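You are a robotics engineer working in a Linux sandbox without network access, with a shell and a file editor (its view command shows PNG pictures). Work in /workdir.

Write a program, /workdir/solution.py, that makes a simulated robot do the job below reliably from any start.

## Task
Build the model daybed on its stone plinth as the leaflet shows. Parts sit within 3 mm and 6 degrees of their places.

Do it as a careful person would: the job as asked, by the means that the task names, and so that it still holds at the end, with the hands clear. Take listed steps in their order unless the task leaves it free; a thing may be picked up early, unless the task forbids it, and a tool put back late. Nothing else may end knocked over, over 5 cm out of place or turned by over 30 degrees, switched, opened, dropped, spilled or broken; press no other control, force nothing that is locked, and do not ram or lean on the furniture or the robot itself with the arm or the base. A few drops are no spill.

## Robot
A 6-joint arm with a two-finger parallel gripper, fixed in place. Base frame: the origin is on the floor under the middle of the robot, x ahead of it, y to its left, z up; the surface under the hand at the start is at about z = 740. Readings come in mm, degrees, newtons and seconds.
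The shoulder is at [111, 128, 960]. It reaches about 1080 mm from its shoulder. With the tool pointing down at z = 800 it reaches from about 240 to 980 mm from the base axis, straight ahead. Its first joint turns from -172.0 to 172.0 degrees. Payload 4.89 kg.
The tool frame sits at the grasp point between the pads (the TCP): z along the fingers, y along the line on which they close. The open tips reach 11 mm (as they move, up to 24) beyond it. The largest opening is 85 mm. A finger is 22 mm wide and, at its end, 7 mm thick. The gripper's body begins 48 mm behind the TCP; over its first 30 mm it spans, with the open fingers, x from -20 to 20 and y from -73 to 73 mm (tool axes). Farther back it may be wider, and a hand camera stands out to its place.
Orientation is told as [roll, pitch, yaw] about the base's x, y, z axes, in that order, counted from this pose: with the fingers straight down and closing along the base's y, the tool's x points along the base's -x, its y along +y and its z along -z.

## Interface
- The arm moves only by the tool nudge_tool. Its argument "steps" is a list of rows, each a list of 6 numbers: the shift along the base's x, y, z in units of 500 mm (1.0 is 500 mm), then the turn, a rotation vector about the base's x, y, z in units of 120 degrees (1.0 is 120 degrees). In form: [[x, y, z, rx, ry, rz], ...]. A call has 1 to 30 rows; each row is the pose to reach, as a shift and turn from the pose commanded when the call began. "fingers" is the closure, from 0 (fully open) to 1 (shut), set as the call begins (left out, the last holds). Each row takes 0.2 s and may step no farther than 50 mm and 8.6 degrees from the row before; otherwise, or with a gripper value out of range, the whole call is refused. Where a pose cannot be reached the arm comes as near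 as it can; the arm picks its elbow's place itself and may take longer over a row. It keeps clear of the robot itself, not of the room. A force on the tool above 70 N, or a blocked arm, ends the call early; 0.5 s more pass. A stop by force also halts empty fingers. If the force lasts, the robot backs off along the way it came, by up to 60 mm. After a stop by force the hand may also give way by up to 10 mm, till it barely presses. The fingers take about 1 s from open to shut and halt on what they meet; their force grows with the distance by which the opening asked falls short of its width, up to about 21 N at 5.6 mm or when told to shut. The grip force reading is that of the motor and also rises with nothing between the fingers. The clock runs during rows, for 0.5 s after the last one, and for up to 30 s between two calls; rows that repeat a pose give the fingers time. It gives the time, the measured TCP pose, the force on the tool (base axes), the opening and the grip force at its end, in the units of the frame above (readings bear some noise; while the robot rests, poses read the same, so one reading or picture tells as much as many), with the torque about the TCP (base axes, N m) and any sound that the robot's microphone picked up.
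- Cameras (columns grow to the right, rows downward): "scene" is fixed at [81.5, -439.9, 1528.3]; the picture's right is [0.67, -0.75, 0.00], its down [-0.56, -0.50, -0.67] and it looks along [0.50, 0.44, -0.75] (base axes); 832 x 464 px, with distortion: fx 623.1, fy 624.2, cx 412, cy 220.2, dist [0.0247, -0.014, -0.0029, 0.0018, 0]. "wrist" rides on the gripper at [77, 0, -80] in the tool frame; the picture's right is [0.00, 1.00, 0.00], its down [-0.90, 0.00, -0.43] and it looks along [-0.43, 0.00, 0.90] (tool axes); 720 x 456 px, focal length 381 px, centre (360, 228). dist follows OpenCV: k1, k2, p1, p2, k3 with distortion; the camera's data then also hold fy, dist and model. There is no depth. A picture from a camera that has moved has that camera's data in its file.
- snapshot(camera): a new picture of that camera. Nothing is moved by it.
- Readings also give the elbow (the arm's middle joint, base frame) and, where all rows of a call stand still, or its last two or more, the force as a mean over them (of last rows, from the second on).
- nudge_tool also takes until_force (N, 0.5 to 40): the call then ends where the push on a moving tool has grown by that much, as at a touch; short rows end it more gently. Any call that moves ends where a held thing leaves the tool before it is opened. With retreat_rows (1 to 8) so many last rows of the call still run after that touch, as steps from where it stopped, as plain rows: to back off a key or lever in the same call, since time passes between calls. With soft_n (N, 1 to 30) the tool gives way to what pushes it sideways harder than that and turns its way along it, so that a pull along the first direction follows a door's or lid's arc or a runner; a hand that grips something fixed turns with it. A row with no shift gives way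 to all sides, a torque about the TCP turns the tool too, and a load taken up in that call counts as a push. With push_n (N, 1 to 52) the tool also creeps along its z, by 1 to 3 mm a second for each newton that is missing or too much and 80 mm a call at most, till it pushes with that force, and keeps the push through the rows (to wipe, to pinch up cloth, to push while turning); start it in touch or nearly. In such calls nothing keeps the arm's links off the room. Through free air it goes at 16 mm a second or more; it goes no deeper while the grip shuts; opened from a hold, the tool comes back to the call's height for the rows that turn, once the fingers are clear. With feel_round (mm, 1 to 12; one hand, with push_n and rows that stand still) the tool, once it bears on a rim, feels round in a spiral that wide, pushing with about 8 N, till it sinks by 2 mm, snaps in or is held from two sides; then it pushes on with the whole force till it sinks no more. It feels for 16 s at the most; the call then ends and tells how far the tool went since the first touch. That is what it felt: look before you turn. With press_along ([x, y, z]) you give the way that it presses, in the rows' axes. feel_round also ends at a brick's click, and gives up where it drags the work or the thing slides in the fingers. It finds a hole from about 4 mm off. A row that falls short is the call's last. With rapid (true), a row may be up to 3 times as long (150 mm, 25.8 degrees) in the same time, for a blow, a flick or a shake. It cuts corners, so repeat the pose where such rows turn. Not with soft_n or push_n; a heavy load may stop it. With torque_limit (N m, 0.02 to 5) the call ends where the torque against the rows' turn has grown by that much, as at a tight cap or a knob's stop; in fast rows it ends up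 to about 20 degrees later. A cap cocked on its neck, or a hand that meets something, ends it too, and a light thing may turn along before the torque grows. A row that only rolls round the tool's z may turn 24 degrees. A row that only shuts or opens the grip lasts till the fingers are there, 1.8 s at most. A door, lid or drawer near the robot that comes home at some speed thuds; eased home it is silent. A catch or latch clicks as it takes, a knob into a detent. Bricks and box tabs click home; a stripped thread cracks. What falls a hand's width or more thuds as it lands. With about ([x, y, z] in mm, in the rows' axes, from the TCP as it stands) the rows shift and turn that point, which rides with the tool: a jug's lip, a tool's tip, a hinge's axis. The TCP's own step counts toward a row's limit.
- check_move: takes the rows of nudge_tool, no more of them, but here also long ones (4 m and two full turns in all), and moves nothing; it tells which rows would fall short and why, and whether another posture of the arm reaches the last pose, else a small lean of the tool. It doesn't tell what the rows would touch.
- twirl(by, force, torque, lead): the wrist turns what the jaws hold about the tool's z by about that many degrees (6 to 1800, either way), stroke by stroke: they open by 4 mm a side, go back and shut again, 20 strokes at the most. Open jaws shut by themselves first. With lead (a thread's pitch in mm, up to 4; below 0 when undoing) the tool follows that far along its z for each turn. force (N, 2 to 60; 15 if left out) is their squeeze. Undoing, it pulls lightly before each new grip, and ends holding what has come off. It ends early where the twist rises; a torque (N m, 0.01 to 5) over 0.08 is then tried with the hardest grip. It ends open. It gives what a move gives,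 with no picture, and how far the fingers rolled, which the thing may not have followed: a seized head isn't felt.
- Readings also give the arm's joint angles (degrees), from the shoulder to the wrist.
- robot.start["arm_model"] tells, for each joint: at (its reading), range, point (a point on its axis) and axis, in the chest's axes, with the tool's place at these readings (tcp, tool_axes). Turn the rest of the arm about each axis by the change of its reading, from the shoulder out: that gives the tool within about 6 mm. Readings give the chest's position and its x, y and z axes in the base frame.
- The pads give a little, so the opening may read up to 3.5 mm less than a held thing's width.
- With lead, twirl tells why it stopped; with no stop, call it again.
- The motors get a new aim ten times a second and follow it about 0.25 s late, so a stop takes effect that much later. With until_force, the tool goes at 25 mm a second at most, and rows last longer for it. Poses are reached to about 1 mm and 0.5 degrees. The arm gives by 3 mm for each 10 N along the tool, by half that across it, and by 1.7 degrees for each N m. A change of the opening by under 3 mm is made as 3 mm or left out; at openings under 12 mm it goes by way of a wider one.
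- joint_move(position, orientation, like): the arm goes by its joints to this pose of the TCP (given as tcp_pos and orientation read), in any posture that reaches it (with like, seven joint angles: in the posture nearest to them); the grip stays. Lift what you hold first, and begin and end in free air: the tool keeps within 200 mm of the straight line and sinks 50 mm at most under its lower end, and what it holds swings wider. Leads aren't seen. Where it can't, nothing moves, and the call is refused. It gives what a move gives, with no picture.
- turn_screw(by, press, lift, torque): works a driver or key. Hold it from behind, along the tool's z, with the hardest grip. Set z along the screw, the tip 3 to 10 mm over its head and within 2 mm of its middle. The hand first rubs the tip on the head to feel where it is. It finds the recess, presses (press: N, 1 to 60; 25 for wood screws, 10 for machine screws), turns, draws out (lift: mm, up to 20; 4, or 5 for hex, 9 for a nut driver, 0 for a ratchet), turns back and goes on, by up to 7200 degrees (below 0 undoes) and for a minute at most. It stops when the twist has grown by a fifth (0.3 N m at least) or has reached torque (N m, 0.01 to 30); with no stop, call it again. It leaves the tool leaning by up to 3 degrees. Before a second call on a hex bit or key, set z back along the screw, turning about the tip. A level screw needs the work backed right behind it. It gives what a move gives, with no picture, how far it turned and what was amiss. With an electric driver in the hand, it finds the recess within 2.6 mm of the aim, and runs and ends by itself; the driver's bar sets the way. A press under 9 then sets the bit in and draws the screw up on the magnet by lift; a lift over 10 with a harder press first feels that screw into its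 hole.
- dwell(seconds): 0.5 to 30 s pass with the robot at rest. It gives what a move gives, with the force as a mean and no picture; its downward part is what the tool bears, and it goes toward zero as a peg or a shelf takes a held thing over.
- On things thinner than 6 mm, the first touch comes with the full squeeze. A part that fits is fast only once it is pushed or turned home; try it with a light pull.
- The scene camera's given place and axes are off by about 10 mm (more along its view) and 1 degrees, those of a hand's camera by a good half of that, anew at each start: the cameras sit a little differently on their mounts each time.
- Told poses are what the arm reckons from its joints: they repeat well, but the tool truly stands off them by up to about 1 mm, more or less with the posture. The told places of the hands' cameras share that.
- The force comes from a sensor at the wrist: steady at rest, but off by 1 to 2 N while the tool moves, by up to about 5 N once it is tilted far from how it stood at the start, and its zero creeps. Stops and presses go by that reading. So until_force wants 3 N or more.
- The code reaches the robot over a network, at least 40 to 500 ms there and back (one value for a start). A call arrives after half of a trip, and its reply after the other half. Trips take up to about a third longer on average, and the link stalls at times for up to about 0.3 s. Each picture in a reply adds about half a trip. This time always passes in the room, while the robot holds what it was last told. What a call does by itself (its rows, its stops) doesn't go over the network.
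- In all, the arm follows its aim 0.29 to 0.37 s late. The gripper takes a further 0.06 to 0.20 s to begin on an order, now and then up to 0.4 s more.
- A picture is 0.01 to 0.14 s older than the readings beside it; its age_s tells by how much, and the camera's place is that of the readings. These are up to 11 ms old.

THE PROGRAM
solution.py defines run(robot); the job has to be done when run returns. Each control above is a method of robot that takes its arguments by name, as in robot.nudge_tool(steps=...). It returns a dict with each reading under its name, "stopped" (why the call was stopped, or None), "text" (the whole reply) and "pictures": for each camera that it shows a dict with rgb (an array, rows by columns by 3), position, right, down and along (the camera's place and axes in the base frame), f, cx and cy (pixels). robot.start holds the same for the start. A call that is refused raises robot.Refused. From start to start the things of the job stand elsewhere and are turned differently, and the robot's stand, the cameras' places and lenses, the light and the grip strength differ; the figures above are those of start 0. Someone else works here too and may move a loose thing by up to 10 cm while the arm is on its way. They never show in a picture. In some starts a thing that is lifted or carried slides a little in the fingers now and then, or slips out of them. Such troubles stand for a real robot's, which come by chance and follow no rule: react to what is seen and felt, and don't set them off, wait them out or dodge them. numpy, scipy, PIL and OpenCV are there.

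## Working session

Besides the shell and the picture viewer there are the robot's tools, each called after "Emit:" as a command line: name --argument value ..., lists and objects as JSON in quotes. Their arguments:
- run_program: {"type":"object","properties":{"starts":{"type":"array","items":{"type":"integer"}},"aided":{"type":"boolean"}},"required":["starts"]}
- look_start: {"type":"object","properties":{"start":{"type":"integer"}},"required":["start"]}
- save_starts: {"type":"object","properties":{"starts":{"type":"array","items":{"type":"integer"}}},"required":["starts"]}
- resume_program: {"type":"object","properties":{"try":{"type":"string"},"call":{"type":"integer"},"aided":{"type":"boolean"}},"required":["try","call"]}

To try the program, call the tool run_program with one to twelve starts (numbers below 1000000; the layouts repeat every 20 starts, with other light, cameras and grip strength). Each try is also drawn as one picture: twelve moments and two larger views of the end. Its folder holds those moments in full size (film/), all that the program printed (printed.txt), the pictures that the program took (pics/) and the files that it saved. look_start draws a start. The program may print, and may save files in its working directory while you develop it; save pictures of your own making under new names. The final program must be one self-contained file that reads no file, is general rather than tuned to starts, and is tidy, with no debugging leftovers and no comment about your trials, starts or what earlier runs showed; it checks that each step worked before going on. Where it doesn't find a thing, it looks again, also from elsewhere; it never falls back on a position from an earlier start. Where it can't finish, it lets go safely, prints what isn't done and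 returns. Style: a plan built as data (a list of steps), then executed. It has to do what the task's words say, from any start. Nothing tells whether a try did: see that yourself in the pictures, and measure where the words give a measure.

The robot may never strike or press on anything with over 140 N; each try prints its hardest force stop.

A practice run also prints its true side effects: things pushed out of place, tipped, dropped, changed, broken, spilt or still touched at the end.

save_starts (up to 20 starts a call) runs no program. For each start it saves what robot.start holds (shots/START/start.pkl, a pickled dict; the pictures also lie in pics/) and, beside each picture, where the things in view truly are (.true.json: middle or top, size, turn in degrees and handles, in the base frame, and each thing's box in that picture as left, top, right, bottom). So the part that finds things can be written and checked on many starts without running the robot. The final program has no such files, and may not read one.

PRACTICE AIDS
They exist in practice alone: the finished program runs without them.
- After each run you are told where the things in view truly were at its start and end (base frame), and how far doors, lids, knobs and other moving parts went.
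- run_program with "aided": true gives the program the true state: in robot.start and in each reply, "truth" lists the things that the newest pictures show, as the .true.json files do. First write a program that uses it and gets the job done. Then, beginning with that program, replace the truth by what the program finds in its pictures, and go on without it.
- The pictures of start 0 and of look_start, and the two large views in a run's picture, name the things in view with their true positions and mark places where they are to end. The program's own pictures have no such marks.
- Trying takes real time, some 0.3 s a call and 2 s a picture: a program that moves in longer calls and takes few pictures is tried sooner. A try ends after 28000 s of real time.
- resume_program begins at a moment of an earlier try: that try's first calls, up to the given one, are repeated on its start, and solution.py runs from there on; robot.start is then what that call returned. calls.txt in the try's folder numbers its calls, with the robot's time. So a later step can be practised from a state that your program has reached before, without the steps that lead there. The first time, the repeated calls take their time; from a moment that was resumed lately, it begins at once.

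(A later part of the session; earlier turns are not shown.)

```bash
cd /workdir && cat src/h_grip.py src/i_plan.py src/j_eyes.py
```

```text
# ---------------------------------------------------------------- choosing a grip

HOVER = 60.0
STEEPEST = 62.0


@dataclass(eq=False)
class Grip:
    """The tool's pose in the frame of the part that it holds."""
    tool: np.ndarray
    width: float
    cost: float


@dataclass
class Move:
    """A thing, the grip to take it by and the pose to leave it in; it is let go `drop` above that."""
    cost: float
    thing: Thing
    grip: Grip
    goal: np.ndarray
    take_gap: float
    leave_gap: float
    drop: float


@functools.cache
def grips_of(kind, rough):
    """The grips, rough or not, in which the pads get a fair hold of a part."""
    solid, grips = kind.solid, []
    centre = solid.skin(3.0).mean(0)
    for pinch in [pinch for pinch in kind.pinches if pinch.rough == rough]:
        closing, other = np.eye(3)[pinch.axis], np.eye(3)[1 - pinch.axis]
        reach = tip_reach(pinch.width)
        pad = np.array([(x, pinch.width / 2 - 1.3, reach - z) for x in np.arange(-10, 11, 2.0)
                        for z in np.arange(0.5, 30)])
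        fingers = Solid(finger_pieces(round(pinch.width + 3))).skin(2.5)
        for lean, side in itertools.product(range(-180, 180, 10), (0, 180)):
            R = turn(closing, lean) @ turn(Z, side + 90 * (1 - pinch.axis)) @ DOWN
            for spot, height in itertools.product(pinch.spots, pinch.heights):
                tool = pose(spot * other + height * Z - reach * R[:, 2], R)
                touched = carry(tool, pad)
                touched = touched[solid.distance(touched) < 0]
                if len(touched) >= 7 and solid.distance(carry(tool, fingers)).min() > 0.8:
                    lever = np.linalg.norm(np.cross(touched.mean(0) - centre, closing))
                    facing = 0.004 * spot * (other @ R[:, 0])
                    grips.append(Grip(tool, pinch.width, pinch.cost + 12 / len(touched) + lever / 100 - facing))
    return grips


def tilt_cost(tools):
    """Upright tools with level jaws cost least; those too steep to come down from above are ruled out."""
    tilt = np.degrees(np.arccos(np.clip(-tools[:, 2, 2], -1, 1)))
    return np.where((tilt < STEEPEST) & (np.abs(tools[:, 2, 1]) < 0.35), (tilt / 35) ** 2 + tilt / 50, np.inf)


def reach_cost(kin, chart, tools):
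    """The cost of having the tool at these poses and over them; infinite where the arm can't."""
    cost = tilt_cost(tools)
    for rise in (0, HOVER + 15):
        lifted = tools + pose(rise * Z) - np.eye(4)
        q, links, _ = kin.solve(lifted)
        cost += np.where(kin.reaches(lifted) & (chart.over(links, 60).min(1) > 60), 0, np.inf)
    return cost + ramp(-q[:, 2], -35, -12) + 0.4 * ramp(np.abs(q[:, 5]), 120, 169)


def jaw_room(relief, solid, T, grip, spares):
    """The cheapest opening at which the hand can come down on a part or leave it: (cost, opening)."""
    tool, back = T @ grip.tool, T[2, :3]
    shut = relief.tightness(tool, hand_skin(round(grip.width)))
    best = np.inf, None
    for spare, cost in spares:
        gap = min(round(grip.width + spare), 85)
        if shut + cost < best[0]:
            cost += max(shut, relief.tightness(tool, hand_skin(gap)))
            hand = carry(grip.tool, hand_skin(gap, 4.0))
            hand = hand[np.linalg.norm(hand - solid.middle, axis=1) < solid.radius + 45]
            if cost < best[0] and all(solid.distance(hand + rise * back).min() > 0.8 for rise in (0, 6, 14, 26, 40)):
                best = cost, gap
    return best


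TAKING, LEAVING = ((18, 0), (12, 0.15), (7, 0.5)), ((12, 0), (6, 0.2))


def plan_move(kin, room, thing, goals, drops=(0,), without=(), limit=np.inf, rough=False):
    """The best way to bring a thing to one of some poses, or None. Things in `without` count as gone."""
    solid, grips = thing.kind.solid, grips_of(thing.kind, False) + (grips_of(thing.kind, True) if rough else [])
    tools, chart = np.array([grip.tool for grip in grips]), room.chart(thing, *without)
    costs = reach_cost(kin, chart, thing.pose @ tools) + [grip.cost for grip in grips]
    usable = np.flatnonzero(np.isfinite(costs))
    if not len(usable) or not len(goals):
        return None
    costs = costs[usable, None] + np.array([reach_cost(kin, chart, goal @ tools[usable]) for goal in goals]).T

    @functools.cache
    def relief(x, y):
        return room.close_up(np.array([x, y]), thing, *without)

    @functools.cache
    def taking(grip):
        return jaw_room(relief(*thing.middle[:2]), solid, thing.pose, grip, TAKING)

    best = None
    for index in np.argsort(costs, axis=None):
        row, column = np.unravel_index(index, costs.shape)
        grip, goal = grips[usable[row]], goals[column]
        if costs[row, column] >= limit:
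            break
        take_cost, take_gap = taking(grip)
        for drop in drops:
            cost = costs[row, column] + take_cost + 0.4 * drop
            if cost < limit:
                there = relief(*np.round(carry(goal, solid.middle)[:2], -1))
                leave_cost, leave_gap = jaw_room(there, solid, shifted(goal, drop * Z), grip, LEAVING)
                if cost + leave_cost < limit:
                    limit = cost + leave_cost
                    best = Move(limit, thing, grip, goal, take_gap, leave_gap, drop)
    return best


def plan_parking(kin, room, thing, without=()):
    """A way to set a thing down on a free spot, as near upright as can be managed."""
    spots = room.free_spots(thing)
    for R in thing.kind.parks:
        goals = [resting(thing.kind.solid, turn(Z, yaw) @ R, spot) for spot in spots for yaw in range(0, 360, 30)]
        move = plan_move(kin, room, thing, goals, without=without, rough=True)
        if move:
            return move
    return None


def plan_shove(kin, room, thing):
    """Tool poses between which the open finger tips push a flat thing sideways into the clear."""
    solid, relief, chart = thing.kind.solid, room.close_up(thing.middle, thing), room.chart(thing)
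    hand, best = hand_skin(70), (np.inf, None)
    if solid.high[2] > 16 or slope(thing.pose[:3, 2]) > 5:
        return None
    for side, lean, camera, length in itertools.product((-1, 1), (0, 15, 25, 35, 45), (0, 180), (20, 30, 45)):
        way = unit(side * thing.pose[:3, 1] * (1, 1, 0))
        R = turn(np.cross(Z, way), lean) @ turn(Z, bearing(way) + camera) @ DOWN
        points = hand @ R.T
        points[:, 2] += (height := 2.5 - points[:, 2].min())
        front = (points[points[:, 2] < solid.high[2]] @ way).max()
        start = pose(thing.middle * (1, 1, 0) + (TABLE + height) * Z - (solid.high[1] + front + 3) * way, R)
        swept = [shifted(start, way * (length + 3) * t) for t in (0, 0.5, 1)]
        there = shifted(thing.pose, length * way)
        cost = (reach_cost(kin, chart, np.array(swept)).max() + max(relief.tightness(T, hand) for T in swept)
                + relief.tightness(shifted(there, 2 * Z), solid.skin(4.0)))
        if cost < np.inf:
            cost += min(grip.cost + jaw_room(relief, solid, there, grip, TAKING)[0]
                        for grip in grips_of(thing.kind, False) if grip.tool[2, 2] < -0.999)
            if cost - length / 200 < best[0]:
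                best = cost - length / 200, (swept[0], swept[-1], there)
    return best[1]


# ---------------------------------------------------------------- the plan

@dataclass(eq=False)
class Step:
    """One part to put in. Its place is in the plinth's frame, with y toward the daybed's back.

    It slides in over its last `depth` mm. Where the fingers can't follow it all the way, it is let
    go from one of the heights in `drops` and then pressed home. A `firm` part has no play. It counts
    as in if it comes to bear less than `slack` above its place. A pad is `tucked` in end first, and
    may then be slid `aside` along y till it meets the frame.
    """
    name: str
    place: tuple
    yaw: float = 0.0
    depth: float = 0.0
    drops: tuple = (0.0,)
    firm: bool = False
    slack: float = 4.5
    tucked: bool = False
    aside: float = 0.0

    @property
    def kind(self):
        return KINDS[self.name]

    @property
    def seat(self):
        return pose(self.place, turn(Z, self.yaw))


# The aprons are set outward on their pins, so that they clear one another's shoulders.
PLAN = [
    *(Step('leg', (x, y, 6), depth=10, firm=True) for x, y in PINS),
    *(Step('short apron', (x, 0, 34), yaw=90, depth=21, firm=True) for x in both(PIN_X + 0.4)),
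    *(Step('long apron', (0, y, 34), depth=17, firm=True, slack=2.5) for y in both(PIN_Y + 0.6)),
    Step('seat frame', (0, 0, 56), depth=11, firm=True, slack=2.5),
    Step('yellow pad', (0, -19.3, 64), depth=4, slack=1.5, tucked=True, aside=-2.0),
    Step('red pad', (0, 18.6, 64), depth=12, drops=(5.8,), slack=1.5, tucked=True),
    *(Step('bolster', (x, 0, 76), yaw=90) for x in both(86)),
    Step('low table', (0, 0, 76), yaw=90),
    *(Step('cushion', (x, 0, 76)) for x in both(50)),
    Step('backrest', (0, 47, 58), depth=10, firm=True),
    *(Step('armrest', (x, -5, 58), yaw=90, depth=10, drops=(0, 5.5), firm=True) for x in both(106)),
]

# Looks at the plinth that calibrate the camera: turn from its bearing, elevation, distance.
CALIBRATION = [(-100, 65, 270), (-60, 85, 250), (0, 50, 290), (20, 88, 240), (90, 60, 270), (120, 85, 250)]
# Places on the bench to look at in a survey, with the elevation to look from.
SURVEY = ([(x, -370, 85) for x in range(-330, 331, 165)] + [(x, -220, 85) for x in range(330, -331, -165)]
          + [(-330, 60, 75)] + [(x, -70, 85) for x in range(-330, 331, 165)] + [(330, 60, 75)])


# ---------------------------------------------------------------- doing the job

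TRIES = 10
UNSEEN = Solid([box((-300, 1300), (-1200, 900), (TABLE, TABLE + 70), colour=PLAIN)]), np.eye(4)


class Moved(Trouble):
    """Something near a point, perhaps a built part that is now suspect, is not where it was believed to be."""

    def __init__(self, text, point, suspect=None):
        super().__init__(text)
        self.point, self.suspect = point, suspect


class Eyes:
    """Takes the hand to where it can see, and keeps the room up to date."""

    def __init__(self, arm):
        self.arm, self.room, self.surveys = arm, Room(None), 0
        self.room.clutter = [UNSEEN]

    def travel(self, goal, opening=None, load=None):
        """Goes over to a pose. The load is a held thing and its pose in the tool frame."""
        arm, room = self.arm, self.room
        body = [hand_skin(round(gap), 6.0) for gap in (arm.gap, arm.gap if opening is None else opening)]
        if load:
            body.append(carry(load[1], load[0].kind.solid.skin(6.0)))
        chart, body = room.chart(*(load or ())[:1]), np.vstack(body).astype(np.float32)
        hub = 520 * heading(bearing((goal if room.plinth is None else room.plinth)[:3, 3]))
        path = route(arm, chart, goal, body, hub)
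        if path is None:
            raise Trouble('there is no clear way')
        if not arm.follow(path + [goal], opening):
            log('  !travel', step_between(goal, arm.pose), arm.force, arm.reply['text'][:300])  #DBG
            raise Trouble('the arm was stopped on its way')
        arm.aim = arm.pose

    def look_at(self, point, distance, azimuth, elevation):
        """A view of a point, from about that direction; None if the hand can't get there."""
        arm, chart = self.arm, self.room.chart()
        outward = bearing(point)
        for farther, lower, swing in itertools.product((0, 50, 110), (0, 8, 16, 26), (0, 0.5, 1)):
            T = aimed(point, distance + farther, azimuth + swing * wrapped(outward - azimuth), elevation - lower)
            if (arm.kin.reaches(T[None])[0] and chart.headroom([T], hand_skin(85, 6.0), 16)[0] > 16
                    and chart.over(arm.kin.solve(T[None])[1], 60).min() > 70):
                self.travel(T, 85)
                return arm.look()
        return None

    def look_round(self, point, distance, directions):
        views = [self.look_at(point, distance, bearing(point) + turned, elevation) for turned, elevation in directions]
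        return [view for view in views if view]

    def spot_plinth_from(self, lookouts):
        """The plinth's rough pose, from the first of some lookouts that shows it whole."""
        for point in lookouts:
            for distance in (450, 380, 420):
                view = self.look_at(point, distance, bearing(point), 82)
                plinth, whole = spot_plinth(view) if view else (None, False)
                if plinth is None:
                    break
                point = plinth[:3, 3]
                if whole and distance != 450:
                    return plinth, view
        raise Trouble('the plinth is not to be seen')

    def find_plinth(self):
        """Finds the plinth where the scene camera is aimed, and calibrates the hand camera on it."""
        scene = self.arm.robot.start['pictures']['scene']
        aim = scene['position'] + scene['along'] * (TABLE - scene['position'][2]) / scene['along'][2]
        aim = aim - 80 * heading(bearing(aim))
        plinth, view = self.spot_plinth_from([turn(Z, swing) @ aim for swing in (0, -20, 10, -40)])
        top = plinth[:3, 3] + 16 * Z
        views = [view] + [self.look_at(top, distance, bearing(top) + turned, elevation)
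                          for turned, elevation, distance in CALIBRATION]
        self.arm.camera.seat = np.eye(4)
        plinth, misfit = calibrate(self.arm.camera, [v for v in views if v], plinth, (20, 14, 10, 8, 4, 3, 2, 2))
        log('plinth', plinth[:3, 3], bearing(plinth[:3, 0]), 'misfit', misfit, 'seat', self.arm.camera.seat[:3, 3])  #DBG
        if misfit > 0.6:
            raise Trouble('the pictures of the plinth disagree')
        self.room.plinth = pose(plinth[:3, 3], turn(Z, bearing(plinth[:3, 0])))

    def find_bench(self):
        """Finds the bench's holders by the rails that stand in them."""
        room, views = self.room, []
        centre = room.plinth[:3, 3]
        for swings, ahead in (((-40, 0, 30), 230), ((-75, -20, 15), 160)):
            for swing in swings:
                azimuth = bearing(centre) + swing
                views.append(self.look_at(centre + ahead * heading(azimuth), 400, azimuth, 64))
            views = [view for view in views if view]
            room.bench = locate_bench(views, centre)
            if room.bench is not None:
                break
        else:
            raise Trouble('the holders are not to be seen')
        room.holders = [(solid, room.bench) for solid in HOLDERS]
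        room.clutter = [UNSEEN, (WALLS, room.bench), (OTHER_KIT, room.bench), (LEAFLET, room.bench @ pose((0, 40, 0)))]
        if room.plinth[:3, 1] @ room.bench[:3, 1] < 0:
            room.plinth = room.plinth @ pose(R=turn(Z, 180))

    def survey(self):
        """Looks over the whole bench for the loose parts, each time from other angles."""
        room = self.room
        turned, lower = ((0, 0), (35, 12), (-35, 12))[self.surveys % 3]
        self.surveys += 1
        azimuth = bearing(room.bench[:3, 1]) + turned
        views = [self.look_at(carry(room.bench, np.array([x, y, 0])), 380, azimuth, elevation - lower)
                 for x, y, elevation in SURVEY]
        views = [view for view in views if view]
        group = [(solid, np.eye(4)) for solid in HOLDERS]
        room.bench = fit(group, room.bench, views, SLIDING, FINE)
        room.holders = [(solid, room.bench) for solid in HOLDERS]
        leaflets = find_leaflets(views, room.bench) or [c for c in room.clutter if c[0] is LEAFLET]
        room.clutter = [(WALLS, room.bench), (OTHER_KIT, room.bench), *leaflets]
        corners = carry(room.bench, BENCH)
        self.take_stock(views, Grid(corners.min(0), corners.max(0), 3.0))

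    def look_again(self, point, suspect=None):
        """Looks closely round a point where things may not be as believed."""
        room = self.room
        point = np.array([*point[:2], min(around(point, 20, 4.0).relief(room.solids()).mean() + 10, TABLE + 80)])
        views = self.look_round(point, 300, ((-70, 76), (0, 86), (70, 76), (0, 58)))
        if np.linalg.norm(point - room.plinth[:3, 3]) < 170:
            self.sight_model(views)
        self.take_stock(views, around(point, 210, 3.0), suspect)

    def hunt(self, kind):
        """Looks farther afield while a part of a kind is missing."""
        if self.room.missing(kind):
            self.look_again(self.room.plinth[:3, 3])
        if self.room.missing(kind):
            self.survey()

    def check(self, thing, views, tolerance):
        """Corrects by some views what is believed of a thing. It takes good grounds to count a built one as loose."""
        room, kind = self.room, thing.kind
        solids = near_by(*thing.placed, room.solids(thing))
        T, score = pin_down(kind, kind.flips(thing.pose), views, solids, thorough=not thing.built)
        log('  check', kind.name, thing.middle, step_between(thing.pose, T) * (1, 1, 1, 57, 57, 57), score)  #DBG
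        if thing.built:
            seat = kind.nearest(room.seat_of(thing.built), thing.pose)
            seated = likeness(alone(kind.solid), seat, best_views(kind.solid, seat, views), solids)
            log('    seated', seated, step_between(seat, T) * (1, 1, 1, 57, 57, 57))  #DBG
            if room.in_place(thing.built, T, tolerance) and score > FAINT:
                thing.pose = T if score > SURE else thing.pose
                return
            if seated > max(score - 0.12, FAINT):
                return
            thing.built = None
        thing.pose = settled(kind.solid, T)
        if score < LIKELY:
            room.things.remove(thing)

    def take_stock(self, views, grid, suspect=None):
        """Checks the movable things in a patch against views, and searches it for those that are missing."""
        room = self.room
        points = grid.points(*np.indices(grid.shape))
        for thing in list(room.things):
            inside = ((thing.middle > points[0, 0]) & (thing.middle < points[-1, -1]))[:2].all()
            movable = thing is suspect or not (thing.built and thing.built.depth)
            if inside and movable and len(best_views(*thing.placed, views)) >= 3:
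                self.check(thing, views, 2.0 if thing is suspect else 3.2)
        hull = Hull(views, [thing.placed for thing in room.things] + [(OTHER_KIT, room.bench)])
        allowed = grid.relief(room.clutter) < TABLE + 5
        model = grid.relief([(PLINTH, room.plinth)] + [t.placed for t in room.things if t.built]) - TABLE
        for lift, kind in itertools.product([0, *sorted({16, round(float(np.percentile(model[model > 0], 70)))})]
                                            if model.any() else [0], KINDS.values()):
            if room.missing(kind):
                where = allowed & (model > 0) if lift else allowed
                for T, score in search(kind, room.missing(kind), hull, grid, where, room.solids(), lift):
                    room.things.append(Thing(kind, settled(kind.solid, T)))
                    hull.explain(kind.solid, T)
                    log('  found', kind.name, room.things[-1].middle, round(bearing(T[:3, 0])), 'tilt', round(slope(T[:3, 2])), score)  #DBG
        log('  missing', [kind.name for kind in KINDS.values() if room.missing(kind)])  #DBG

    def sight_model(self, views, held=None, reaches=()):
        """Brings the plinth, with all that is built on it, to where the views show it."""
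        room = self.room
        firm = [thing for thing in room.things if thing.built and thing.built.firm]
        group = alone(PLINTH) + [(thing.kind.solid, inverse(room.plinth) @ thing.pose) for thing in firm]
        others = near_by(PLINTH, room.plinth, [t.placed for t in room.things if t not in firm and t is not held], 70)
        others += [held.placed] if held else []
        T, score = refit(group, [fit(group, room.plinth, views, SLIDING, reaches, others)], views, SLIDING, others)
        log('    model', step_between(room.plinth, T)[:3], apart(room.plinth, T)[1], score)  #DBG
        if score < 0.3:
            return False
        room.move_model(T)
        return True

    def find_model(self):
        """Finds the plinth anew, after it was moved."""
        room = self.room
        centre = room.plinth[:3, 3]
        views = self.look_round(centre, 380, ((-40, 80), (40, 80)))
        if not self.sight_model(views):
            plinth, _ = self.spot_plinth_from([centre, turn(Z, -15) @ centre])
            room.move_model(min((plinth, plinth @ pose(R=turn(Z, 180))), key=lambda T: apart(T, room.plinth)[1]))
            views = self.look_round(plinth[:3, 3], 300, ((-40, 80), (40, 80)))
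            if not self.sight_model(views, reaches=(20, 14, 10)):
                raise Trouble('the plinth is not to be seen')
```

```bash
cd /workdir && cat src/k_hands.py src/l_job.py; cat w/dbg.py
```

```text
class Hands:
    """Takes things, puts them in and pushes them, checking each act."""

    def __init__(self, eyes):
        self.eyes, self.arm, self.room = eyes, eyes.arm, eyes.room
        self.move, self.hold, self.source, self.clearness = None, None, None, 0.0

    def rise(self, height, opening=None):
        arm = self.arm
        start = shifted(arm.aim, min(height, 14) * Z)
        return arm.follow(straight(arm.aim, start, 7) + straight(start, shifted(arm.aim, height * Z), 30), opening)

    def trim(self, wanted):
        """Takes out what the joints' friction left of a move, arriving from above."""
        arm = self.arm
        aim = stepped(arm.aim, step_between(arm.pose, wanted))
        arm.follow(straight(arm.aim, shifted(aim, 3 * Z)) + [aim, aim])

    def lower(self, target, free, force=5.0):
        """Goes straight down to a pose, feeling its way for the last bit. Returns how far short it ends."""
        arm = self.arm
        above = shifted(target, min(free, arm.pose[2, 3] - target[2, 3]) * Z)
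        if apart(arm.pose, above)[0] > 1 and not arm.line(above, 25, rest=1):
            raise Trouble('the hand was stopped: ' + str(arm.reply['stopped']))
        if np.linalg.norm((above - arm.pose)[:2, 3]) > 0.9:
            self.trim(above)
        return self.press(target[2, 3], force)

    def press(self, z, force):
        arm = self.arm
        arm.line(shifted(arm.aim, (z - arm.pose[2, 3]) * Z), 3.0, until_force=force)
        return arm.pose[2, 3] - z

    def confirm(self, thing):
        """Checks from above that a thing is where it was believed to be, and refines its pose."""
        room, group, views = self.room, alone(thing.kind.solid), [self.arm.look()]
        others = near_by(*thing.placed, room.solids(thing))
        T, score = refit(group, thing.kind.flips(thing.pose), views, SLIDING, others)
        distance, angle = apart(T, thing.pose)
        log('    confirm', step_between(thing.pose, T)[:3], angle, score)  #DBG
        if score < LIKELY:
            raise Moved(f'the {thing.kind.name} is not where it was', thing.middle)
        thing.pose = T
        if distance > 3 or angle > 5:
            raise Trouble(f'the {thing.kind.name} lies a little differently')

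    def take(self, move):
        arm, thing, grip = self.arm, move.thing, move.grip
        self.eyes.travel(shifted(thing.pose @ grip.tool, HOVER * Z), move.take_gap)
        self.confirm(thing)
        target = thing.pose @ grip.tool
        tips = carry(target, hand_skin(move.take_gap))[:, 2].min()
        short = self.lower(target, carry(thing.pose, thing.kind.solid.corners)[:, 2].max() - tips + 5)
        if short > 2.5:
            self.rise(HOVER)
            raise Moved(f'the fingers met something over the {thing.kind.name}', thing.middle)
        if arm.reply['stopped']:
            arm.line(shifted(arm.aim, 1.5 * Z))
        arm.follow([arm.aim] * 2, 0)
        error = step_between(np.eye(4), inverse(arm.pose) @ target)
        log('    took', 'short', short, 'error', error[:3], 'gap', arm.gap, 'force', arm.force)  #DBG
        self.move, self.source = move, arm.pose
        self.hold = stepped(np.eye(4), error * (1, 0, 1, 0, 1, 0)) @ inverse(grip.tool)
        self.check_hold()
        self.rise(HOVER)
        self.check_hold()
        self.clearness = 0.6
        self.clearness = self.sight_held(arm.look(), 0.0)

    def check_hold(self):
        arm, move = self.arm, self.move
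        if abs(arm.gap + 0.5 - move.grip.width) > 3:
            thing, self.move = move.thing, None
            thing.pose = arm.pose @ self.hold
            point = thing.middle
            log('  !lost', thing.kind.name, point, 'goal', move.goal[:3, 3], 'gap', arm.gap)  #DBG
            if np.linalg.norm((thing.pose - move.goal)[:2, 3]) < 15:
                thing.pose = move.goal
            else:
                self.room.things.remove(thing)
            self.rise(HOVER, move.take_gap)
            raise Moved(f'the {thing.kind.name} is not in the fingers', point)

    def sight_held(self, view, doubt=0.06):
        """Measures how the held thing sits between the pads.

        It may sink and tip there at any time. As the background can mislead, any other shift is
        only believed if it fits better by the `doubt`.
        """
        thing, grip = self.move.thing, self.move.grip
        thing.pose = view.tool @ self.hold
        doubt += thing.kind.doubt
        closing = view.tool[:3, 1]
        level = unit(np.cross(closing, -Z))
        tips = pose(carry(view.tool, tip_reach(grip.width) * Z), np.array([level, closing, np.cross(level, closing)]).T)
        group = [(thing.kind.solid, inverse(tips) @ view.tool @ self.hold)]
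        axes = np.kron(np.eye(2), tips[:3, :3])
        sinking, shifting = (axes @ stiffness(*spread) @ axes.T for spread in (
            ((0.03, 0.03, 2), (0.02, 3, 0.02)), ((1.5, 0.5, 1.5), (0.4, 3, 0.4))))
        before = likeness(group, tips, [view])
        T, score = refit(group, [tips], [view], sinking)
        if score < self.clearness - 0.15:
            starts = [tips @ pose(sunk * Z, turn(Y, tipped)) for sunk in (0, 3, 7) for tipped in (0, -6, 6, -15, 15)]
            T, score = refit(group, starts, [view], sinking)
        other, other_score = refit(group, [T], [view], shifting)
        if other_score > score + doubt:
            T, score = other, other_score
        log('    held', step_between(np.eye(4), inverse(tips) @ T) * (1, 1, 1, 57, 57, 57), before, score, other_score)  #DBG
        if score > before + doubt / 4:
            self.hold = inverse(view.tool) @ T @ group[0][1]
        thing.pose = view.tool @ self.hold
        return max(score, before)

    def carry_to(self, goal):
        """Brings the held thing to a pose."""
        try:
            self.eyes.travel(goal @ inverse(self.hold), load=(self.move.thing, self.hold))
        finally:
            self.check_hold()

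    def let_go(self, opening, height=HOVER):
        arm, thing = self.arm, self.move.thing
        thing.pose, self.move = arm.pose @ self.hold, None
        arm.follow([arm.aim] * 2, opening)
        self.rise(height)

    def set_down(self, goal, opening):
        """Stands the held thing on what is under this pose."""
        self.carry_to(shifted(goal, HOVER * Z))
        self.sight_held(self.arm.look())
        short = self.lower(shifted(goal @ inverse(self.hold), -2 * Z), 20, force=4.0) - 2
        log('    set down', short, self.arm.force)  #DBG
        self.let_go(opening)

    def line_up(self, seat, height, tolerance):
        """Brings the held thing to a height over its seat, by what the camera shows of both."""
        arm, thing = self.arm, self.move.thing
        corners = thing.kind.solid.corners
        for _ in range(4):
            view = arm.look()
            self.sight_held(view)
            if not self.eyes.sight_model([view], thing):
                raise Moved('the plinth is not where it was', None)
            wanted = shifted(self.room.plinth @ seat, height * Z)
            miss = (carry(wanted, corners) - carry(arm.pose @ self.hold, corners))[corners[:, 2] < 18]
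            log('    miss', np.abs(miss).max(0))  #DBG
            if np.linalg.norm(miss[:, :2], axis=1).max() < tolerance:
                break
            self.trim(wanted @ inverse(self.hold))
            self.check_hold()

    def try_seat(self, step, seat, beyond, nudge):
        """One go at lowering the held thing to a pose, or a little beyond it. Returns how far short it ends."""
        arm, room = self.arm, self.room
        low = max(step.depth + 4 - (seat[2, 3] - step.place[2]), 4)
        above = shifted(room.plinth @ seat, low * Z) @ inverse(self.hold)
        arm.line(above, 4.0, rest=1, until_force=6)
        self.check_hold()
        if arm.pose[2, 3] > above[2, 3] + 2:
            log('    in: blocked', arm.pose[2, 3] - above[2, 3])  #DBG
            return low + arm.pose[2, 3] - above[2, 3]
        self.line_up(seat, low, 0.6 if step.depth else 1.0)
        if nudge.any():
            arm.line(shifted(arm.aim, nudge))
        home = (room.plinth @ seat @ inverse(self.hold))[2, 3]
        short = self.press(home - beyond, 9.0 if step.firm else 4.0) - beyond
        log('    in', 'short', short, 'force', arm.force, 'at', step_between(room.plinth @ seat, arm.pose @ self.hold) * (1, 1, 1, 57, 57, 57))  #DBG
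        self.check_hold()
        return short

    def enter(self, step, seat, beyond):
        """Lowers the held thing to a pose in the plinth's frame, feeling for the way in if it must."""
        for attempt in range(6 if step.depth else 2):
            short = self.try_seat(step, seat, beyond, (attempt > 1) * heading(90 * attempt))
            if short < step.slack:
                return short
            self.rise(max(step.depth + 8 - self.move.drop - short, 8))
            self.sight_held(self.arm.look())
        raise Moved(f'the {step.name} does not go in', self.move.goal[:3, 3])

    def slide(self, way):
        """Moves the held thing along till it meets something."""
        self.arm.line(shifted(self.arm.aim, way), 0.8, until_force=3.5)
        log('    slid', (inverse(self.room.plinth) @ self.arm.pose @ self.hold)[:3, 3], self.arm.force, bool(self.arm.reply['stopped']))  #DBG
        self.check_hold()

    def tuck_in(self, step, seat):
        """Dips the held pad's far end into the frame and up against it, so that the other end clears the rim.

        Returns that other end, in the pad's frame.
        """
        arm, half = self.arm, step.kind.solid.high[0]
        held_at = inverse(self.hold)[0, 3]
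        lead = -np.copysign(1, held_at)
        end = pose(lead * half * X)
        tipped = end @ pose(R=turn(Y, lead * np.degrees(4.8 / (half + abs(held_at))))) @ inverse(end)
        self.enter(step, shifted(seat @ pose((-2.5 * lead, 0, 1)) @ tipped, -step.aside * Y), 0.0)
        self.slide(4.5 * lead * (self.room.plinth @ seat)[:3, 0])
        if step.aside:
            arm.line(arm.aim @ self.hold @ inverse(tipped) @ inverse(self.hold), 2.0, rest=1, until_force=5)
            self.slide(1.6 * step.aside * self.room.plinth[:3, 1])
        return -lead * (half - 14) * X

    def put_in(self, step):
        """Lowers the held thing into its seat and lets go."""
        room, move = self.room, self.move
        thing, seat = move.thing, inverse(room.plinth) @ move.goal
        clear = -room.close_up(move.goal[:3, 3], thing).headroom([move.goal], thing.kind.solid.skin(3.0), 6)[0]
        high = max(clear + 14, step.depth + 14, 24)
        self.carry_to(shifted(move.goal, high * Z))
        self.line_up(seat, high, 2.0)
        spot = carry(inverse(self.hold), tip_reach(12) * Z)
        if step.tucked:
            spot = self.tuck_in(step, seat)
        elif self.enter(step, shifted(seat, move.drop * Z), 0.0 if move.drop else 3.0) < 1.2 and not move.drop:
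            spot = None
        unsure = spot is not None and step.depth
        self.let_go(move.leave_gap, 25 if unsure else HOVER)
        thing.pose, thing.built = room.plinth @ seat, step
        if unsure and self.press_home(thing, carry(thing.pose, spot)) > 2.2:
            raise Moved(f'the {step.name} stands proud', thing.middle, thing)

    def press_home(self, thing, spot):
        """Presses on a part with the shut finger tips. Returns how much too high it stands there."""
        tool = shifted(self.arm.aim, spot - carry(self.arm.aim, tip_reach(12) * Z))
        top = around(spot, 6, 1.0).relief([thing.placed]).max()
        tool = shifted(tool, (top - carry(tool, hand_skin(0))[:, 2].min()) * Z)
        self.arm.line(shifted(tool, 16 * Z), rest=5, opening=0)
        short = self.lower(shifted(tool, -3 * Z), 12, force=7.0) - 3
        log('    pressed', short, self.arm.force)  #DBG
        self.rise(HOVER)
        return short

    def shove(self, thing, start, end, there):
        arm = self.arm
        offset = inverse(thing.pose) @ start
        self.eyes.travel(shifted(start, HOVER * Z), 70)
        way = (end - start)[:3, 3]
        if self.lower(thing.pose @ offset, 22, force=4.0) < 2.5:
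            arm.line(shifted(arm.aim, way), 5.0, until_force=10)
            arm.line(shifted(arm.aim, -4 * unit(way)))
            thing.pose = there
        self.rise(HOVER)
        self.eyes.look_again(thing.middle)


class Builder:
    """Works through the plan, and deals with what goes wrong."""

    def __init__(self, robot):
        self.arm = Arm(robot)
        self.eyes = Eyes(self.arm)
        self.hands, self.room = Hands(self.eyes), self.eyes.room

    def persist(self, act, *arguments):
        """Repeats an act till it says that it is done."""
        trouble = None
        for _ in range(TRIES):
            try:
                if trouble:
                    self.recover(trouble)
                trouble = None
                if act(*arguments) is not False:
                    return
            except Trouble as caught:
                print('Trying again:', caught)
                trouble = caught
        raise trouble or Trouble('it cannot be brought into a good position')

    def recover(self, trouble):
        self.put_back()
        if isinstance(trouble, Moved):
            if trouble.point is None:
                self.eyes.find_model()
            else:
                self.eyes.look_again(trouble.point, trouble.suspect)

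    def put_back(self):
        hands = self.hands
        if hands.move:
            hands.rise(30)
            hands.set_down(hands.source @ hands.hold, hands.move.take_gap)

    def mount(self, step):
        """One go at a step. False if it only made ready for the next go."""
        room, kin = self.room, self.arm.kin
        if not room.open_steps([step]):
            return True
        self.eyes.hunt(step.kind)
        things = [thing for thing in room.loose(step.kind) if room.on_plinth(thing)] or room.loose(step.kind)
        if not things:
            raise Trouble(f'no {step.name} is to be seen')
        goals, move = step.kind.twins(room.seat_of(step)), None
        for thing in things:
            if room.in_place(step, thing.pose):
                thing.built = step
                return True
            move = plan_move(kin, room, thing, goals, step.drops, limit=move.cost if move else np.inf) or move
        log('STEP', step.name, step.place, move and describe(move))  #DBG
        if move is None or move.cost > 1.5 + 0.4 * move.drop:
            if self.make_ready(step, [move.thing] if move else things, goals, move):
                return False
        self.hands.take(move)
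        self.hands.put_in(step)
        self.inspect(move.thing)
        return bool(move.thing.built)

    def make_ready(self, step, things, goals, move):
        """Pushes a part into the clear, sets it down better or clears what is in its way, if that helps."""
        room, kin = self.room, self.arm.kin
        for thing in things:
            shove = plan_shove(kin, room, thing)
            if shove and plan_move(kin, room, Thing(thing.kind, shove[2]), goals, step.drops, [thing],
                                   move.cost - 1 if move else np.inf):
                log('  shove')  #DBG
                self.hands.shove(thing, *shove)
                return True
        if move:
            return False
        neighbours = [other for thing in things for other in room.loose() if other not in things
                      and near_by(*thing.placed, [other.placed], 70) and plan_parking(kin, room, thing, [other])]
        for thing in things + neighbours:
            parking = plan_parking(kin, room, thing)
            if parking:
                log('  park', thing.kind.name, describe(parking))  #DBG
                self.hands.take(parking)
                self.hands.set_down(parking.goal, parking.leave_gap)
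                self.eyes.look_again(thing.middle)
                return True
        raise Moved(f'there is no way to take the {step.name}', things[0].middle)

    def inspect(self, thing):
        """Checks that a part that was let go lies in its place; in doubt it is looked at from all sides."""
        room, group, views = self.room, alone(thing.kind.solid), [self.arm.look()]
        self.eyes.sight_model(views)
        others = near_by(*thing.placed, room.solids(thing))
        T, score = refit(group, [thing.pose], views, SEATED, others)
        log('    inspect', step_between(thing.pose, T) * (1, 1, 1, 57, 57, 57), likeness(group, thing.pose, views, others), score)  #DBG
        if score < LIKELY or not room.in_place(thing.built, T):
            self.eyes.look_again(thing.middle, thing)
        elif score > SURE:
            thing.pose = T

    def advance(self):
        """Does the first step that is open; with none left, looks the model over. True if all is well."""
        steps = self.room.open_steps(PLAN)
        if steps:
            self.persist(self.mount, steps[0])
            return False
        self.persist(self.eyes.look_again, self.room.plinth[:3, 3])
        return not self.room.open_steps(PLAN)

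    def build(self):
        try:
            for act in (self.eyes.find_plinth, self.eyes.find_bench, self.eyes.survey):
                self.persist(act)
            if not any(self.advance() for _ in range(len(PLAN) + TRIES)):
                raise Trouble('parts keep leaving their places')
        except Trouble as trouble:
            print(f'Giving up: {trouble}. Not put in:', ', '.join(step.name for step in self.room.open_steps(PLAN)))
            self.put_back()
        self.hands.rise(HOVER)


def run(robot):
    Builder(robot).build()


import pickle, time  #DBG
np.set_printoptions(precision=2, suppress=True, linewidth=200)
_LOG = open('log.txt', 'w')
_T = [0.0, 0]
def _fmt(a):
    if isinstance(a, (float, np.floating)): return '%.2f' % a
    if isinstance(a, tuple): return '(' + ' '.join(map(_fmt, a)) + ')'
    return str(a)
def log(*a):
    _LOG.write('%6.1f #%03d ' % tuple(_T) + ' '.join(map(_fmt, a)) + '\n'); _LOG.flush()
def describe(m):
    a, b = m.thing.pose @ m.grip.tool, m.goal @ m.grip.tool
    tip = m.grip.tool[:3, 3] + tip_reach(m.grip.width) * m.grip.tool[:3, 2]
    return f"from {m.thing.middle.round()} cost {m.cost:.1f} w{m.grip.width:.0f} tip{tip.round().astype(int).tolist()} tilt {slope(-a[:3,2]):.0f}/{slope(-b[:3,2]):.0f} gaps {m.take_gap}/{m.leave_gap} drop {m.drop}"
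_read, _look, _print = Arm.read, Arm.look, print
_STATE = open('state.pkl', 'wb')
_B = []
def _r(self, reply):
    _T[0] = reply['t']; _read(self, reply)
    if reply.get('stopped') and 'grown' not in reply['stopped'] and 'touch' not in reply['stopped']: log('  !stopped', reply['stopped'][:150])
    if reply.get('sound') : log('  !sound', reply['sound'])
def _l(self):
    v = _look(self); _T[1] += 1
    b = _B[0]; room = b.room
    pickle.dump(dict(n=_T[1], t=_T[0], told=v.told, gap=v.gap, seat=self.camera.seat, tint=self.camera.tint, pose=self.pose, plinth=room.plinth, bench=room.bench,
                     things=[(t.kind.name, t.pose, PLAN.index(t.built) if t.built else None) for t in room.things],
                     held=b.hands.move and (b.hands.move.thing.kind.name, b.hands.hold, b.hands.move.grip.width, b.hands.move.goal)), _STATE); _STATE.flush()
    return v
Arm.read, Arm.look = _r, _l
def print(*a):
    log('PRINT', *a); _print(*a)
def run(robot):
    _B.append(Builder(robot)); _B[0].build(); log('END cpu', time.process_time())
```

```bash
cd /workdir && ls runs | tail -30; for r in runs/01[0-3]*; do echo == $r; grep -E "took|!lost|!stopped" $r/log.txt | grep -B2 -E "!lost" | cut -c1-150 | grep -v '^--' | head -24; done
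```

```text
002_start1
003_start0
004_start0
005_start0
006_start0
007_start0
008_start0
009_start0
009_start1
009_start4
009_start7
010_start0
010_start15
011_start0
011_start12
012_start0
012_start3
013_start0
013_start10
013_start14
013_start16
== runs/010_start0
== runs/010_start15
== runs/011_start0
== runs/011_start12
== runs/012_start0
== runs/012_start3
 292.3 #072     took short 0.10 error [-0.14  0.44  0.1 ] gap 14.00 force [-0.93  0.01  1.03]
 297.2 #073   !stopped stopped in row 13: the held thing left the tool; the commanded pose is now the measured one
 297.2 #073   !lost seat frame [628.85 266.57 845.44] goal [625.94 184.25 795.27] gap 0.00
== runs/013_start0
== runs/013_start10
 144.7 #034     took short -0.55 error [-0.02 -0.51 -0.55] gap 17.70 force [1.21 0.81 1.24]
 149.1 #035   !stopped stopped in row 7: the held thing left the tool; the commanded pose is now the measured one
 149.1 #035   !lost leg [672.38 -31.51 881.22] goal [415.51 191.29 746.16] gap 0.00
 708.8 #160     took short 0.51 error [-0.39 -0.05  0.51] gap 16.10 force [0.47 0.02 1.02]
 713.3 #161   !stopped stopped in row 7: the held thing left the tool; the commanded pose is now the measured one
 713.3 #161   !lost bolster [435.07  29.21 847.51] goal [604.54 141.36 816.58] gap 0.00
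 771.6 #172     took short 0.01 error [-0.18  0.33  0.11] gap 46.00 force [1.18 0.65 0.29]
 773.1 #172   !stopped stopped in row 4: the held thing left the tool; the commanded pose is now the measured one
 773.1 #172   !lost low table [ 379.92 -290.59  811.11] goal [518.46 143.05 816.38] gap 19.60
 860.4 #187     took short -0.23 error [-0.12 -0.02 -0.13] gap 35.60 force [0.32 0.28 0.69]
 866.2 #188   !stopped stopped in row 15: the held thing left the tool; the commanded pose is now the measured one
 866.2 #188   !lost cushion [578.6  109.43 886.77] goal [568.61 142.04 816.45] gap 0.00
 970.0 #209     took short -0.21 error [ 0.34 -0.24 -0.21] gap 8.10 force [0.68 0.71 0.16]
 971.8 #209   !stopped stopped in row 4: the held thing left the tool; the commanded pose is now the measured one
 971.8 #209   !lost armrest [ 555.56 -211.67  820.43] goal [411.98 141.92 798.35] gap 0.00
== runs/013_start14
 226.0 #054     took short 0.22 error [-0.03  0.44  0.12] gap 18.10 force [0.51 0.   0.6 ]
 251.9 #059     took short 0.34 error [0.23 0.38 0.24] gap 0.00 force [ 0.69 -0.05  0.7 ]
 251.9 #059   !lost short apron [ 912.68 -284.56  750.87] goal [633.2  -52.47 774.25] gap 0.00
== runs/013_start16grep: runs/010_start0/log.txt: No such file or directory
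grep: runs/010_start15/log.txt: No such file or directory
```

```bash
cd /workdir && cat w/lg.sh w/rv.py w/sub.py w/t3.py; ls w; head -c 1500 w/all.txt
```

```text
#!/bin/sh
# lg.sh run from to pattern
awk -v a=${2:-0} -v b=${3:-99999} '$1>=a && $1<=b' runs/$1*/log.txt | grep -v 'changed by as much' | grep -E "${4:-.}" | sed 's/  */ /g; s/\[ /[/g; s/^ //' | cut -c1-${5:-140}
exec(open('/workdir/w/dev.py').read())
class Run:
    def __init__(s,name):
        s.dir=sorted(glob.glob(f'/workdir/runs/{name}*'))[-1]; s.S={}
        f=open(s.dir+'/state.pkl','rb')
        while True:
            try: d=pickle.load(f); s.S[d['n']]=d
            except Exception: break
        s.pics=sorted(glob.glob(s.dir+'/pics/*_wrist.png'),key=lambda p:int(os.path.basename(p).split('_')[0]))
        s.cam=Camera(s.S[1]['tint']); s.cam.seat=s.S[max(s.S)]['seat']
    def view(s,n):
        d=s.S[n]; off=len(s.pics)-len(s.S)
        return mkview(dict(told=d['told'],gap=d['gap'],rgb=cv2.imread(s.pics[n-1+max(off,0)])[:,:,::-1].copy()),s.cam)
    def things(s,n): return [Thing(KINDS[k],T,None if b is None else PLAN[b]) for k,T,b in s.S[n]['things']]
    def room(s,n):
        d=s.S[n]; r=Room(d['plinth']); r.bench=S=d['bench']; r.things=s.things(n)
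        r.holders=[(h,S) for h in HOLDERS]; r.clutter=[(WALLS,S),(OTHER_KIT,S),(LEAFLET,S@pose((-50,50,0)))]
        return r
    def img(s,n,draw=True,crop=None,k=1):
        v=s.view(n); d=s.S[n]; im=cv2.resize(gam(v.rgb[:,:,::-1]),None,fx=k,fy=k,interpolation=cv2.INTER_CUBIC)
        items=[t.placed for t in s.things(n)]+([(PLINTH,d['plinth'])] if d['plinth'] is not None else [])
        if d['held']:
            nm,H=d['held'][:2]; T=v.tool@H
            c=[i for i,t in enumerate(s.things(n)) if t.kind.name==nm and not t.built]
            items=[(KINDS[nm].solid,T)]+[it for i,it in enumerate(items) if not(i in c and np.linalg.norm(it[1][:3,3]-T[:3,3])<30)]
        for i,it in enumerate(items if draw else []):
            e=seen_edges(*it,v,[o for o in items if o is not it],4/k)
            if e is not None:
                for p in e.uv: cv2.circle(im,tuple(int(round(((a+.5)*k-.5)*16)) for a in p),12,(255,255,0) if d['held'] and i==0 else (0,255,0),-1,cv2.LINE_AA,4)
        if crop: im=im[crop[1]*k:crop[3]*k,crop[0]*k:crop[2]*k].copy()
        cv2.putText(im,'#%d'%n,(3,14),0,.5,(255,255,255))
        return im
if __name__=='__main__':
    import argparse
    a=argparse.ArgumentParser(); a.add_argument('run'); a.add_argument('n',type=int,nargs='+'); a.add_argument('-c',type=int,nargs=4); a.add_argument('-k',type=int,default=1); a.add_argument('-w',type=int,default=2); a.add_argument('-p',action='store_true')
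    a=a.parse_args(); R=Run(a.run)
    montage([R.img(n,not a.p,a.c,a.k) for n in a.n],a.w)
def sub(f,a,b):
    f=f if f.startswith('/') else '/workdir/src/'+f.replace('src/','')
    s=open(f).read()
    if s.count(a)!=1: print('SUB FAILED',f,s.count(a),repr(a[:70])); return
    open(f,'w').write(s.replace(a,b))
exec(open('/workdir/w/dev.py').read())
def room_of(st,flip=1):
    tr=truth_of(st); start=pickle.load(open(f'/workdir/shots/{st}/start.pkl','rb')); kin=Kinematics(start)
    p=tr[0]; room=Room(pose((*p['centre'][:2],TABLE),turn(Z,p['yaw'])))
    b=[t for t in tr if 'backrest' in t['name']][0]; S=room.bench=pose((*b['centre'][:2],TABLE),turn(Z,b['yaw']))
    room.holders=[(h,S) for h in HOLDERS]; room.clutter=[(WALLS,S),(OTHER_KIT,S),(LEAFLET,S@pose((-50,50,0))),(LEAFLET,S@pose((730,38,0)))]
    for t in tr[1:]:
        k=[k for k in KINDS.values() if k.name.split()[-1] in t['name'] and k.name.split()[0] in t['name']][0]
        R=turn(Z,t['yaw']+90*(k.name=='bolster'))@turn(Y if k.name=='leg' else X,flip*t['tilt'])
        T=pose(t['centre']-R@k.solid.middle,R)
        low=carry(T,k.solid.corners)[:,2].min()
        if low<TABLE+1.2: T=shifted(T,(TABLE-low)*Z)
        room.things.append(Thing(k,T))
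    return room,kin
def desc(m):
    a,b=m.thing.pose@m.grip.tool,m.goal@m.grip.tool
    tip=m.grip.tool[:3,3]+tip_reach(m.grip.width)*m.grip.tool[:3,2]
    return f"{m.cost:.1f} w{m.grip.width:.0f} tip{tip.round().astype(int).tolist()} tilt {slope(-a[:3,2]):.0f}/{slope(-b[:3,2]):.0f} gaps {m.take_gap}/{m.leave_gap} drop {m.drop}"
if __name__=='__main__':
  for st in map(int,sys.argv[2:]):
    room,kin=room_of(st); t0=time.time(); print('==',st)
    for step in PLAN:
        goals=step.kind.twins(room.plinth@step.seat)
        loose=room.loose(step.kind)
        if not loose:
            room.things.append(Thing(step.kind,goals[0],True)); continue
        moves=[m for t in loose if (m:=plan_move(kin,room,t,goals,step.drops))]
        if moves:
            m=min(moves,key=lambda m:m.cost); th=m.thing
            if m.cost>float(sys.argv[1]): print('  ',step.name,desc(m))
        else:
            th=loose[0]; m=plan_parking(kin,room,th,th.kind.rests)
            print('  ',step.name,'NO MOVE',th.middle.round(),round(slope(th.pose[:3,2])),'park:',m and (desc(m),round(slope(m.goal[:3,2]))), 'shove', (s:=plan_shove(kin,room,th)) and (round(slope(-s[0][:3,2])),apart(s[0],s[1])[0].round()))
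        th.pose=goals[0]; th.built=True
    print('   time',round(time.time()-t0))
a.png
all.txt
b.png
base.py
c.png
cal0.py
d.png
dbg.py
det.py
dev.py
e1.py
e2.py
e3.py
exp_head.py
frameT.pkl
geo.py
lg.sh
m0.png
m1.png
m2.png
m3.png
m4.png
mont.py
pl.py
rv.py
src_v1
sub.py
t.py
t1.py
t2.py
t3.py
t4.py
t5.py
t6.py
t7.py
== 0 [639.4, -84.4, 1081.0] [0.0, 0.0, 0.1] [  81.5 -439.9 1528.3] 380.8 None [-0.1, 0.1, 960.0] [60.0, 0.0, 0.0]
   stone plinth [574.0, 81.0, 748.0] [260.0, 140.0, 16.0] -91.0 0 [740.0, 756.0] 
   model leg [697.0, -79.0, 770.0] [18.0, 18.0, 61.0] 59.0 0 [740.0, 801.0] 
   model leg [596.0, -344.0, 770.0] [18.0, 18.0, 61.0] -73.0 0 [740.0, 801.0] 
   model leg [818.0, -234.0, 770.0] [18.0, 18.0, 61.0] -10.0 0 [740.0, 801.0] 
   model leg [423.0, 185.0, 770.0] [18.0, 18.0, 61.0] -143.0 0 [740.0, 801.0] 
   short apron [561.0, -242.0, 751.0] [108.0, 18.0, 22.0] -1.0 0 [740.0, 762.0] 
   long apron [700.0, 83.0, 756.0] [226.0, 18.0, 22.0] -90.0 0 [745.0, 767.0] 
   short apron [815.0, -142.0, 761.0] [108.0, 18.0, 22.0] -90.0 0 [750.0, 772.0] 
   long apron [750.0, 83.0, 756.0] [226.0, 18.0, 22.0] -90.0 0 [745.0, 767.0] 
   seat frame [604.0, 307.0, 746.0] [230.0, 112.0, 12.0] -5.0 0 [740.0, 752.0] 
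   yellow model pad [653.0, 415.0, 746.0] [193.0, 37.0, 12.0] 3.0 0 [740.0, 752.0] 
   red model pad [608.0, 500.0, 746.0] [193.0, 37.0, 12.0] 1.0 0 [740.0, 752.0] 
   model backrest [805.0, 83.0, 764.0] [220.0, 8.0, 45.0] -90.0 0 [742.0, 787.0] 
   model armrest [555.0, -166.0, 760.0] [94.0, 8.0, 36.0] 0.0 0 [742.0, 778.0] 
   model armrest [555.0, -212.0, 760.0] [94.0, 8.0, 36.0] 0.0 0 [742.0, 778.0] 
   model bolster [676.0, -182.0, 747.0] [16.0, 70.0, 15.0] -48.0 0 [740.0, 755.0] 
== 1 [579.8, 140.3, 1024.8] [0.0, 0.0, 0.0] [ 230.  -525.3 1410.5] 380.8 None [-0.0, -0.0, 959.9] [
```

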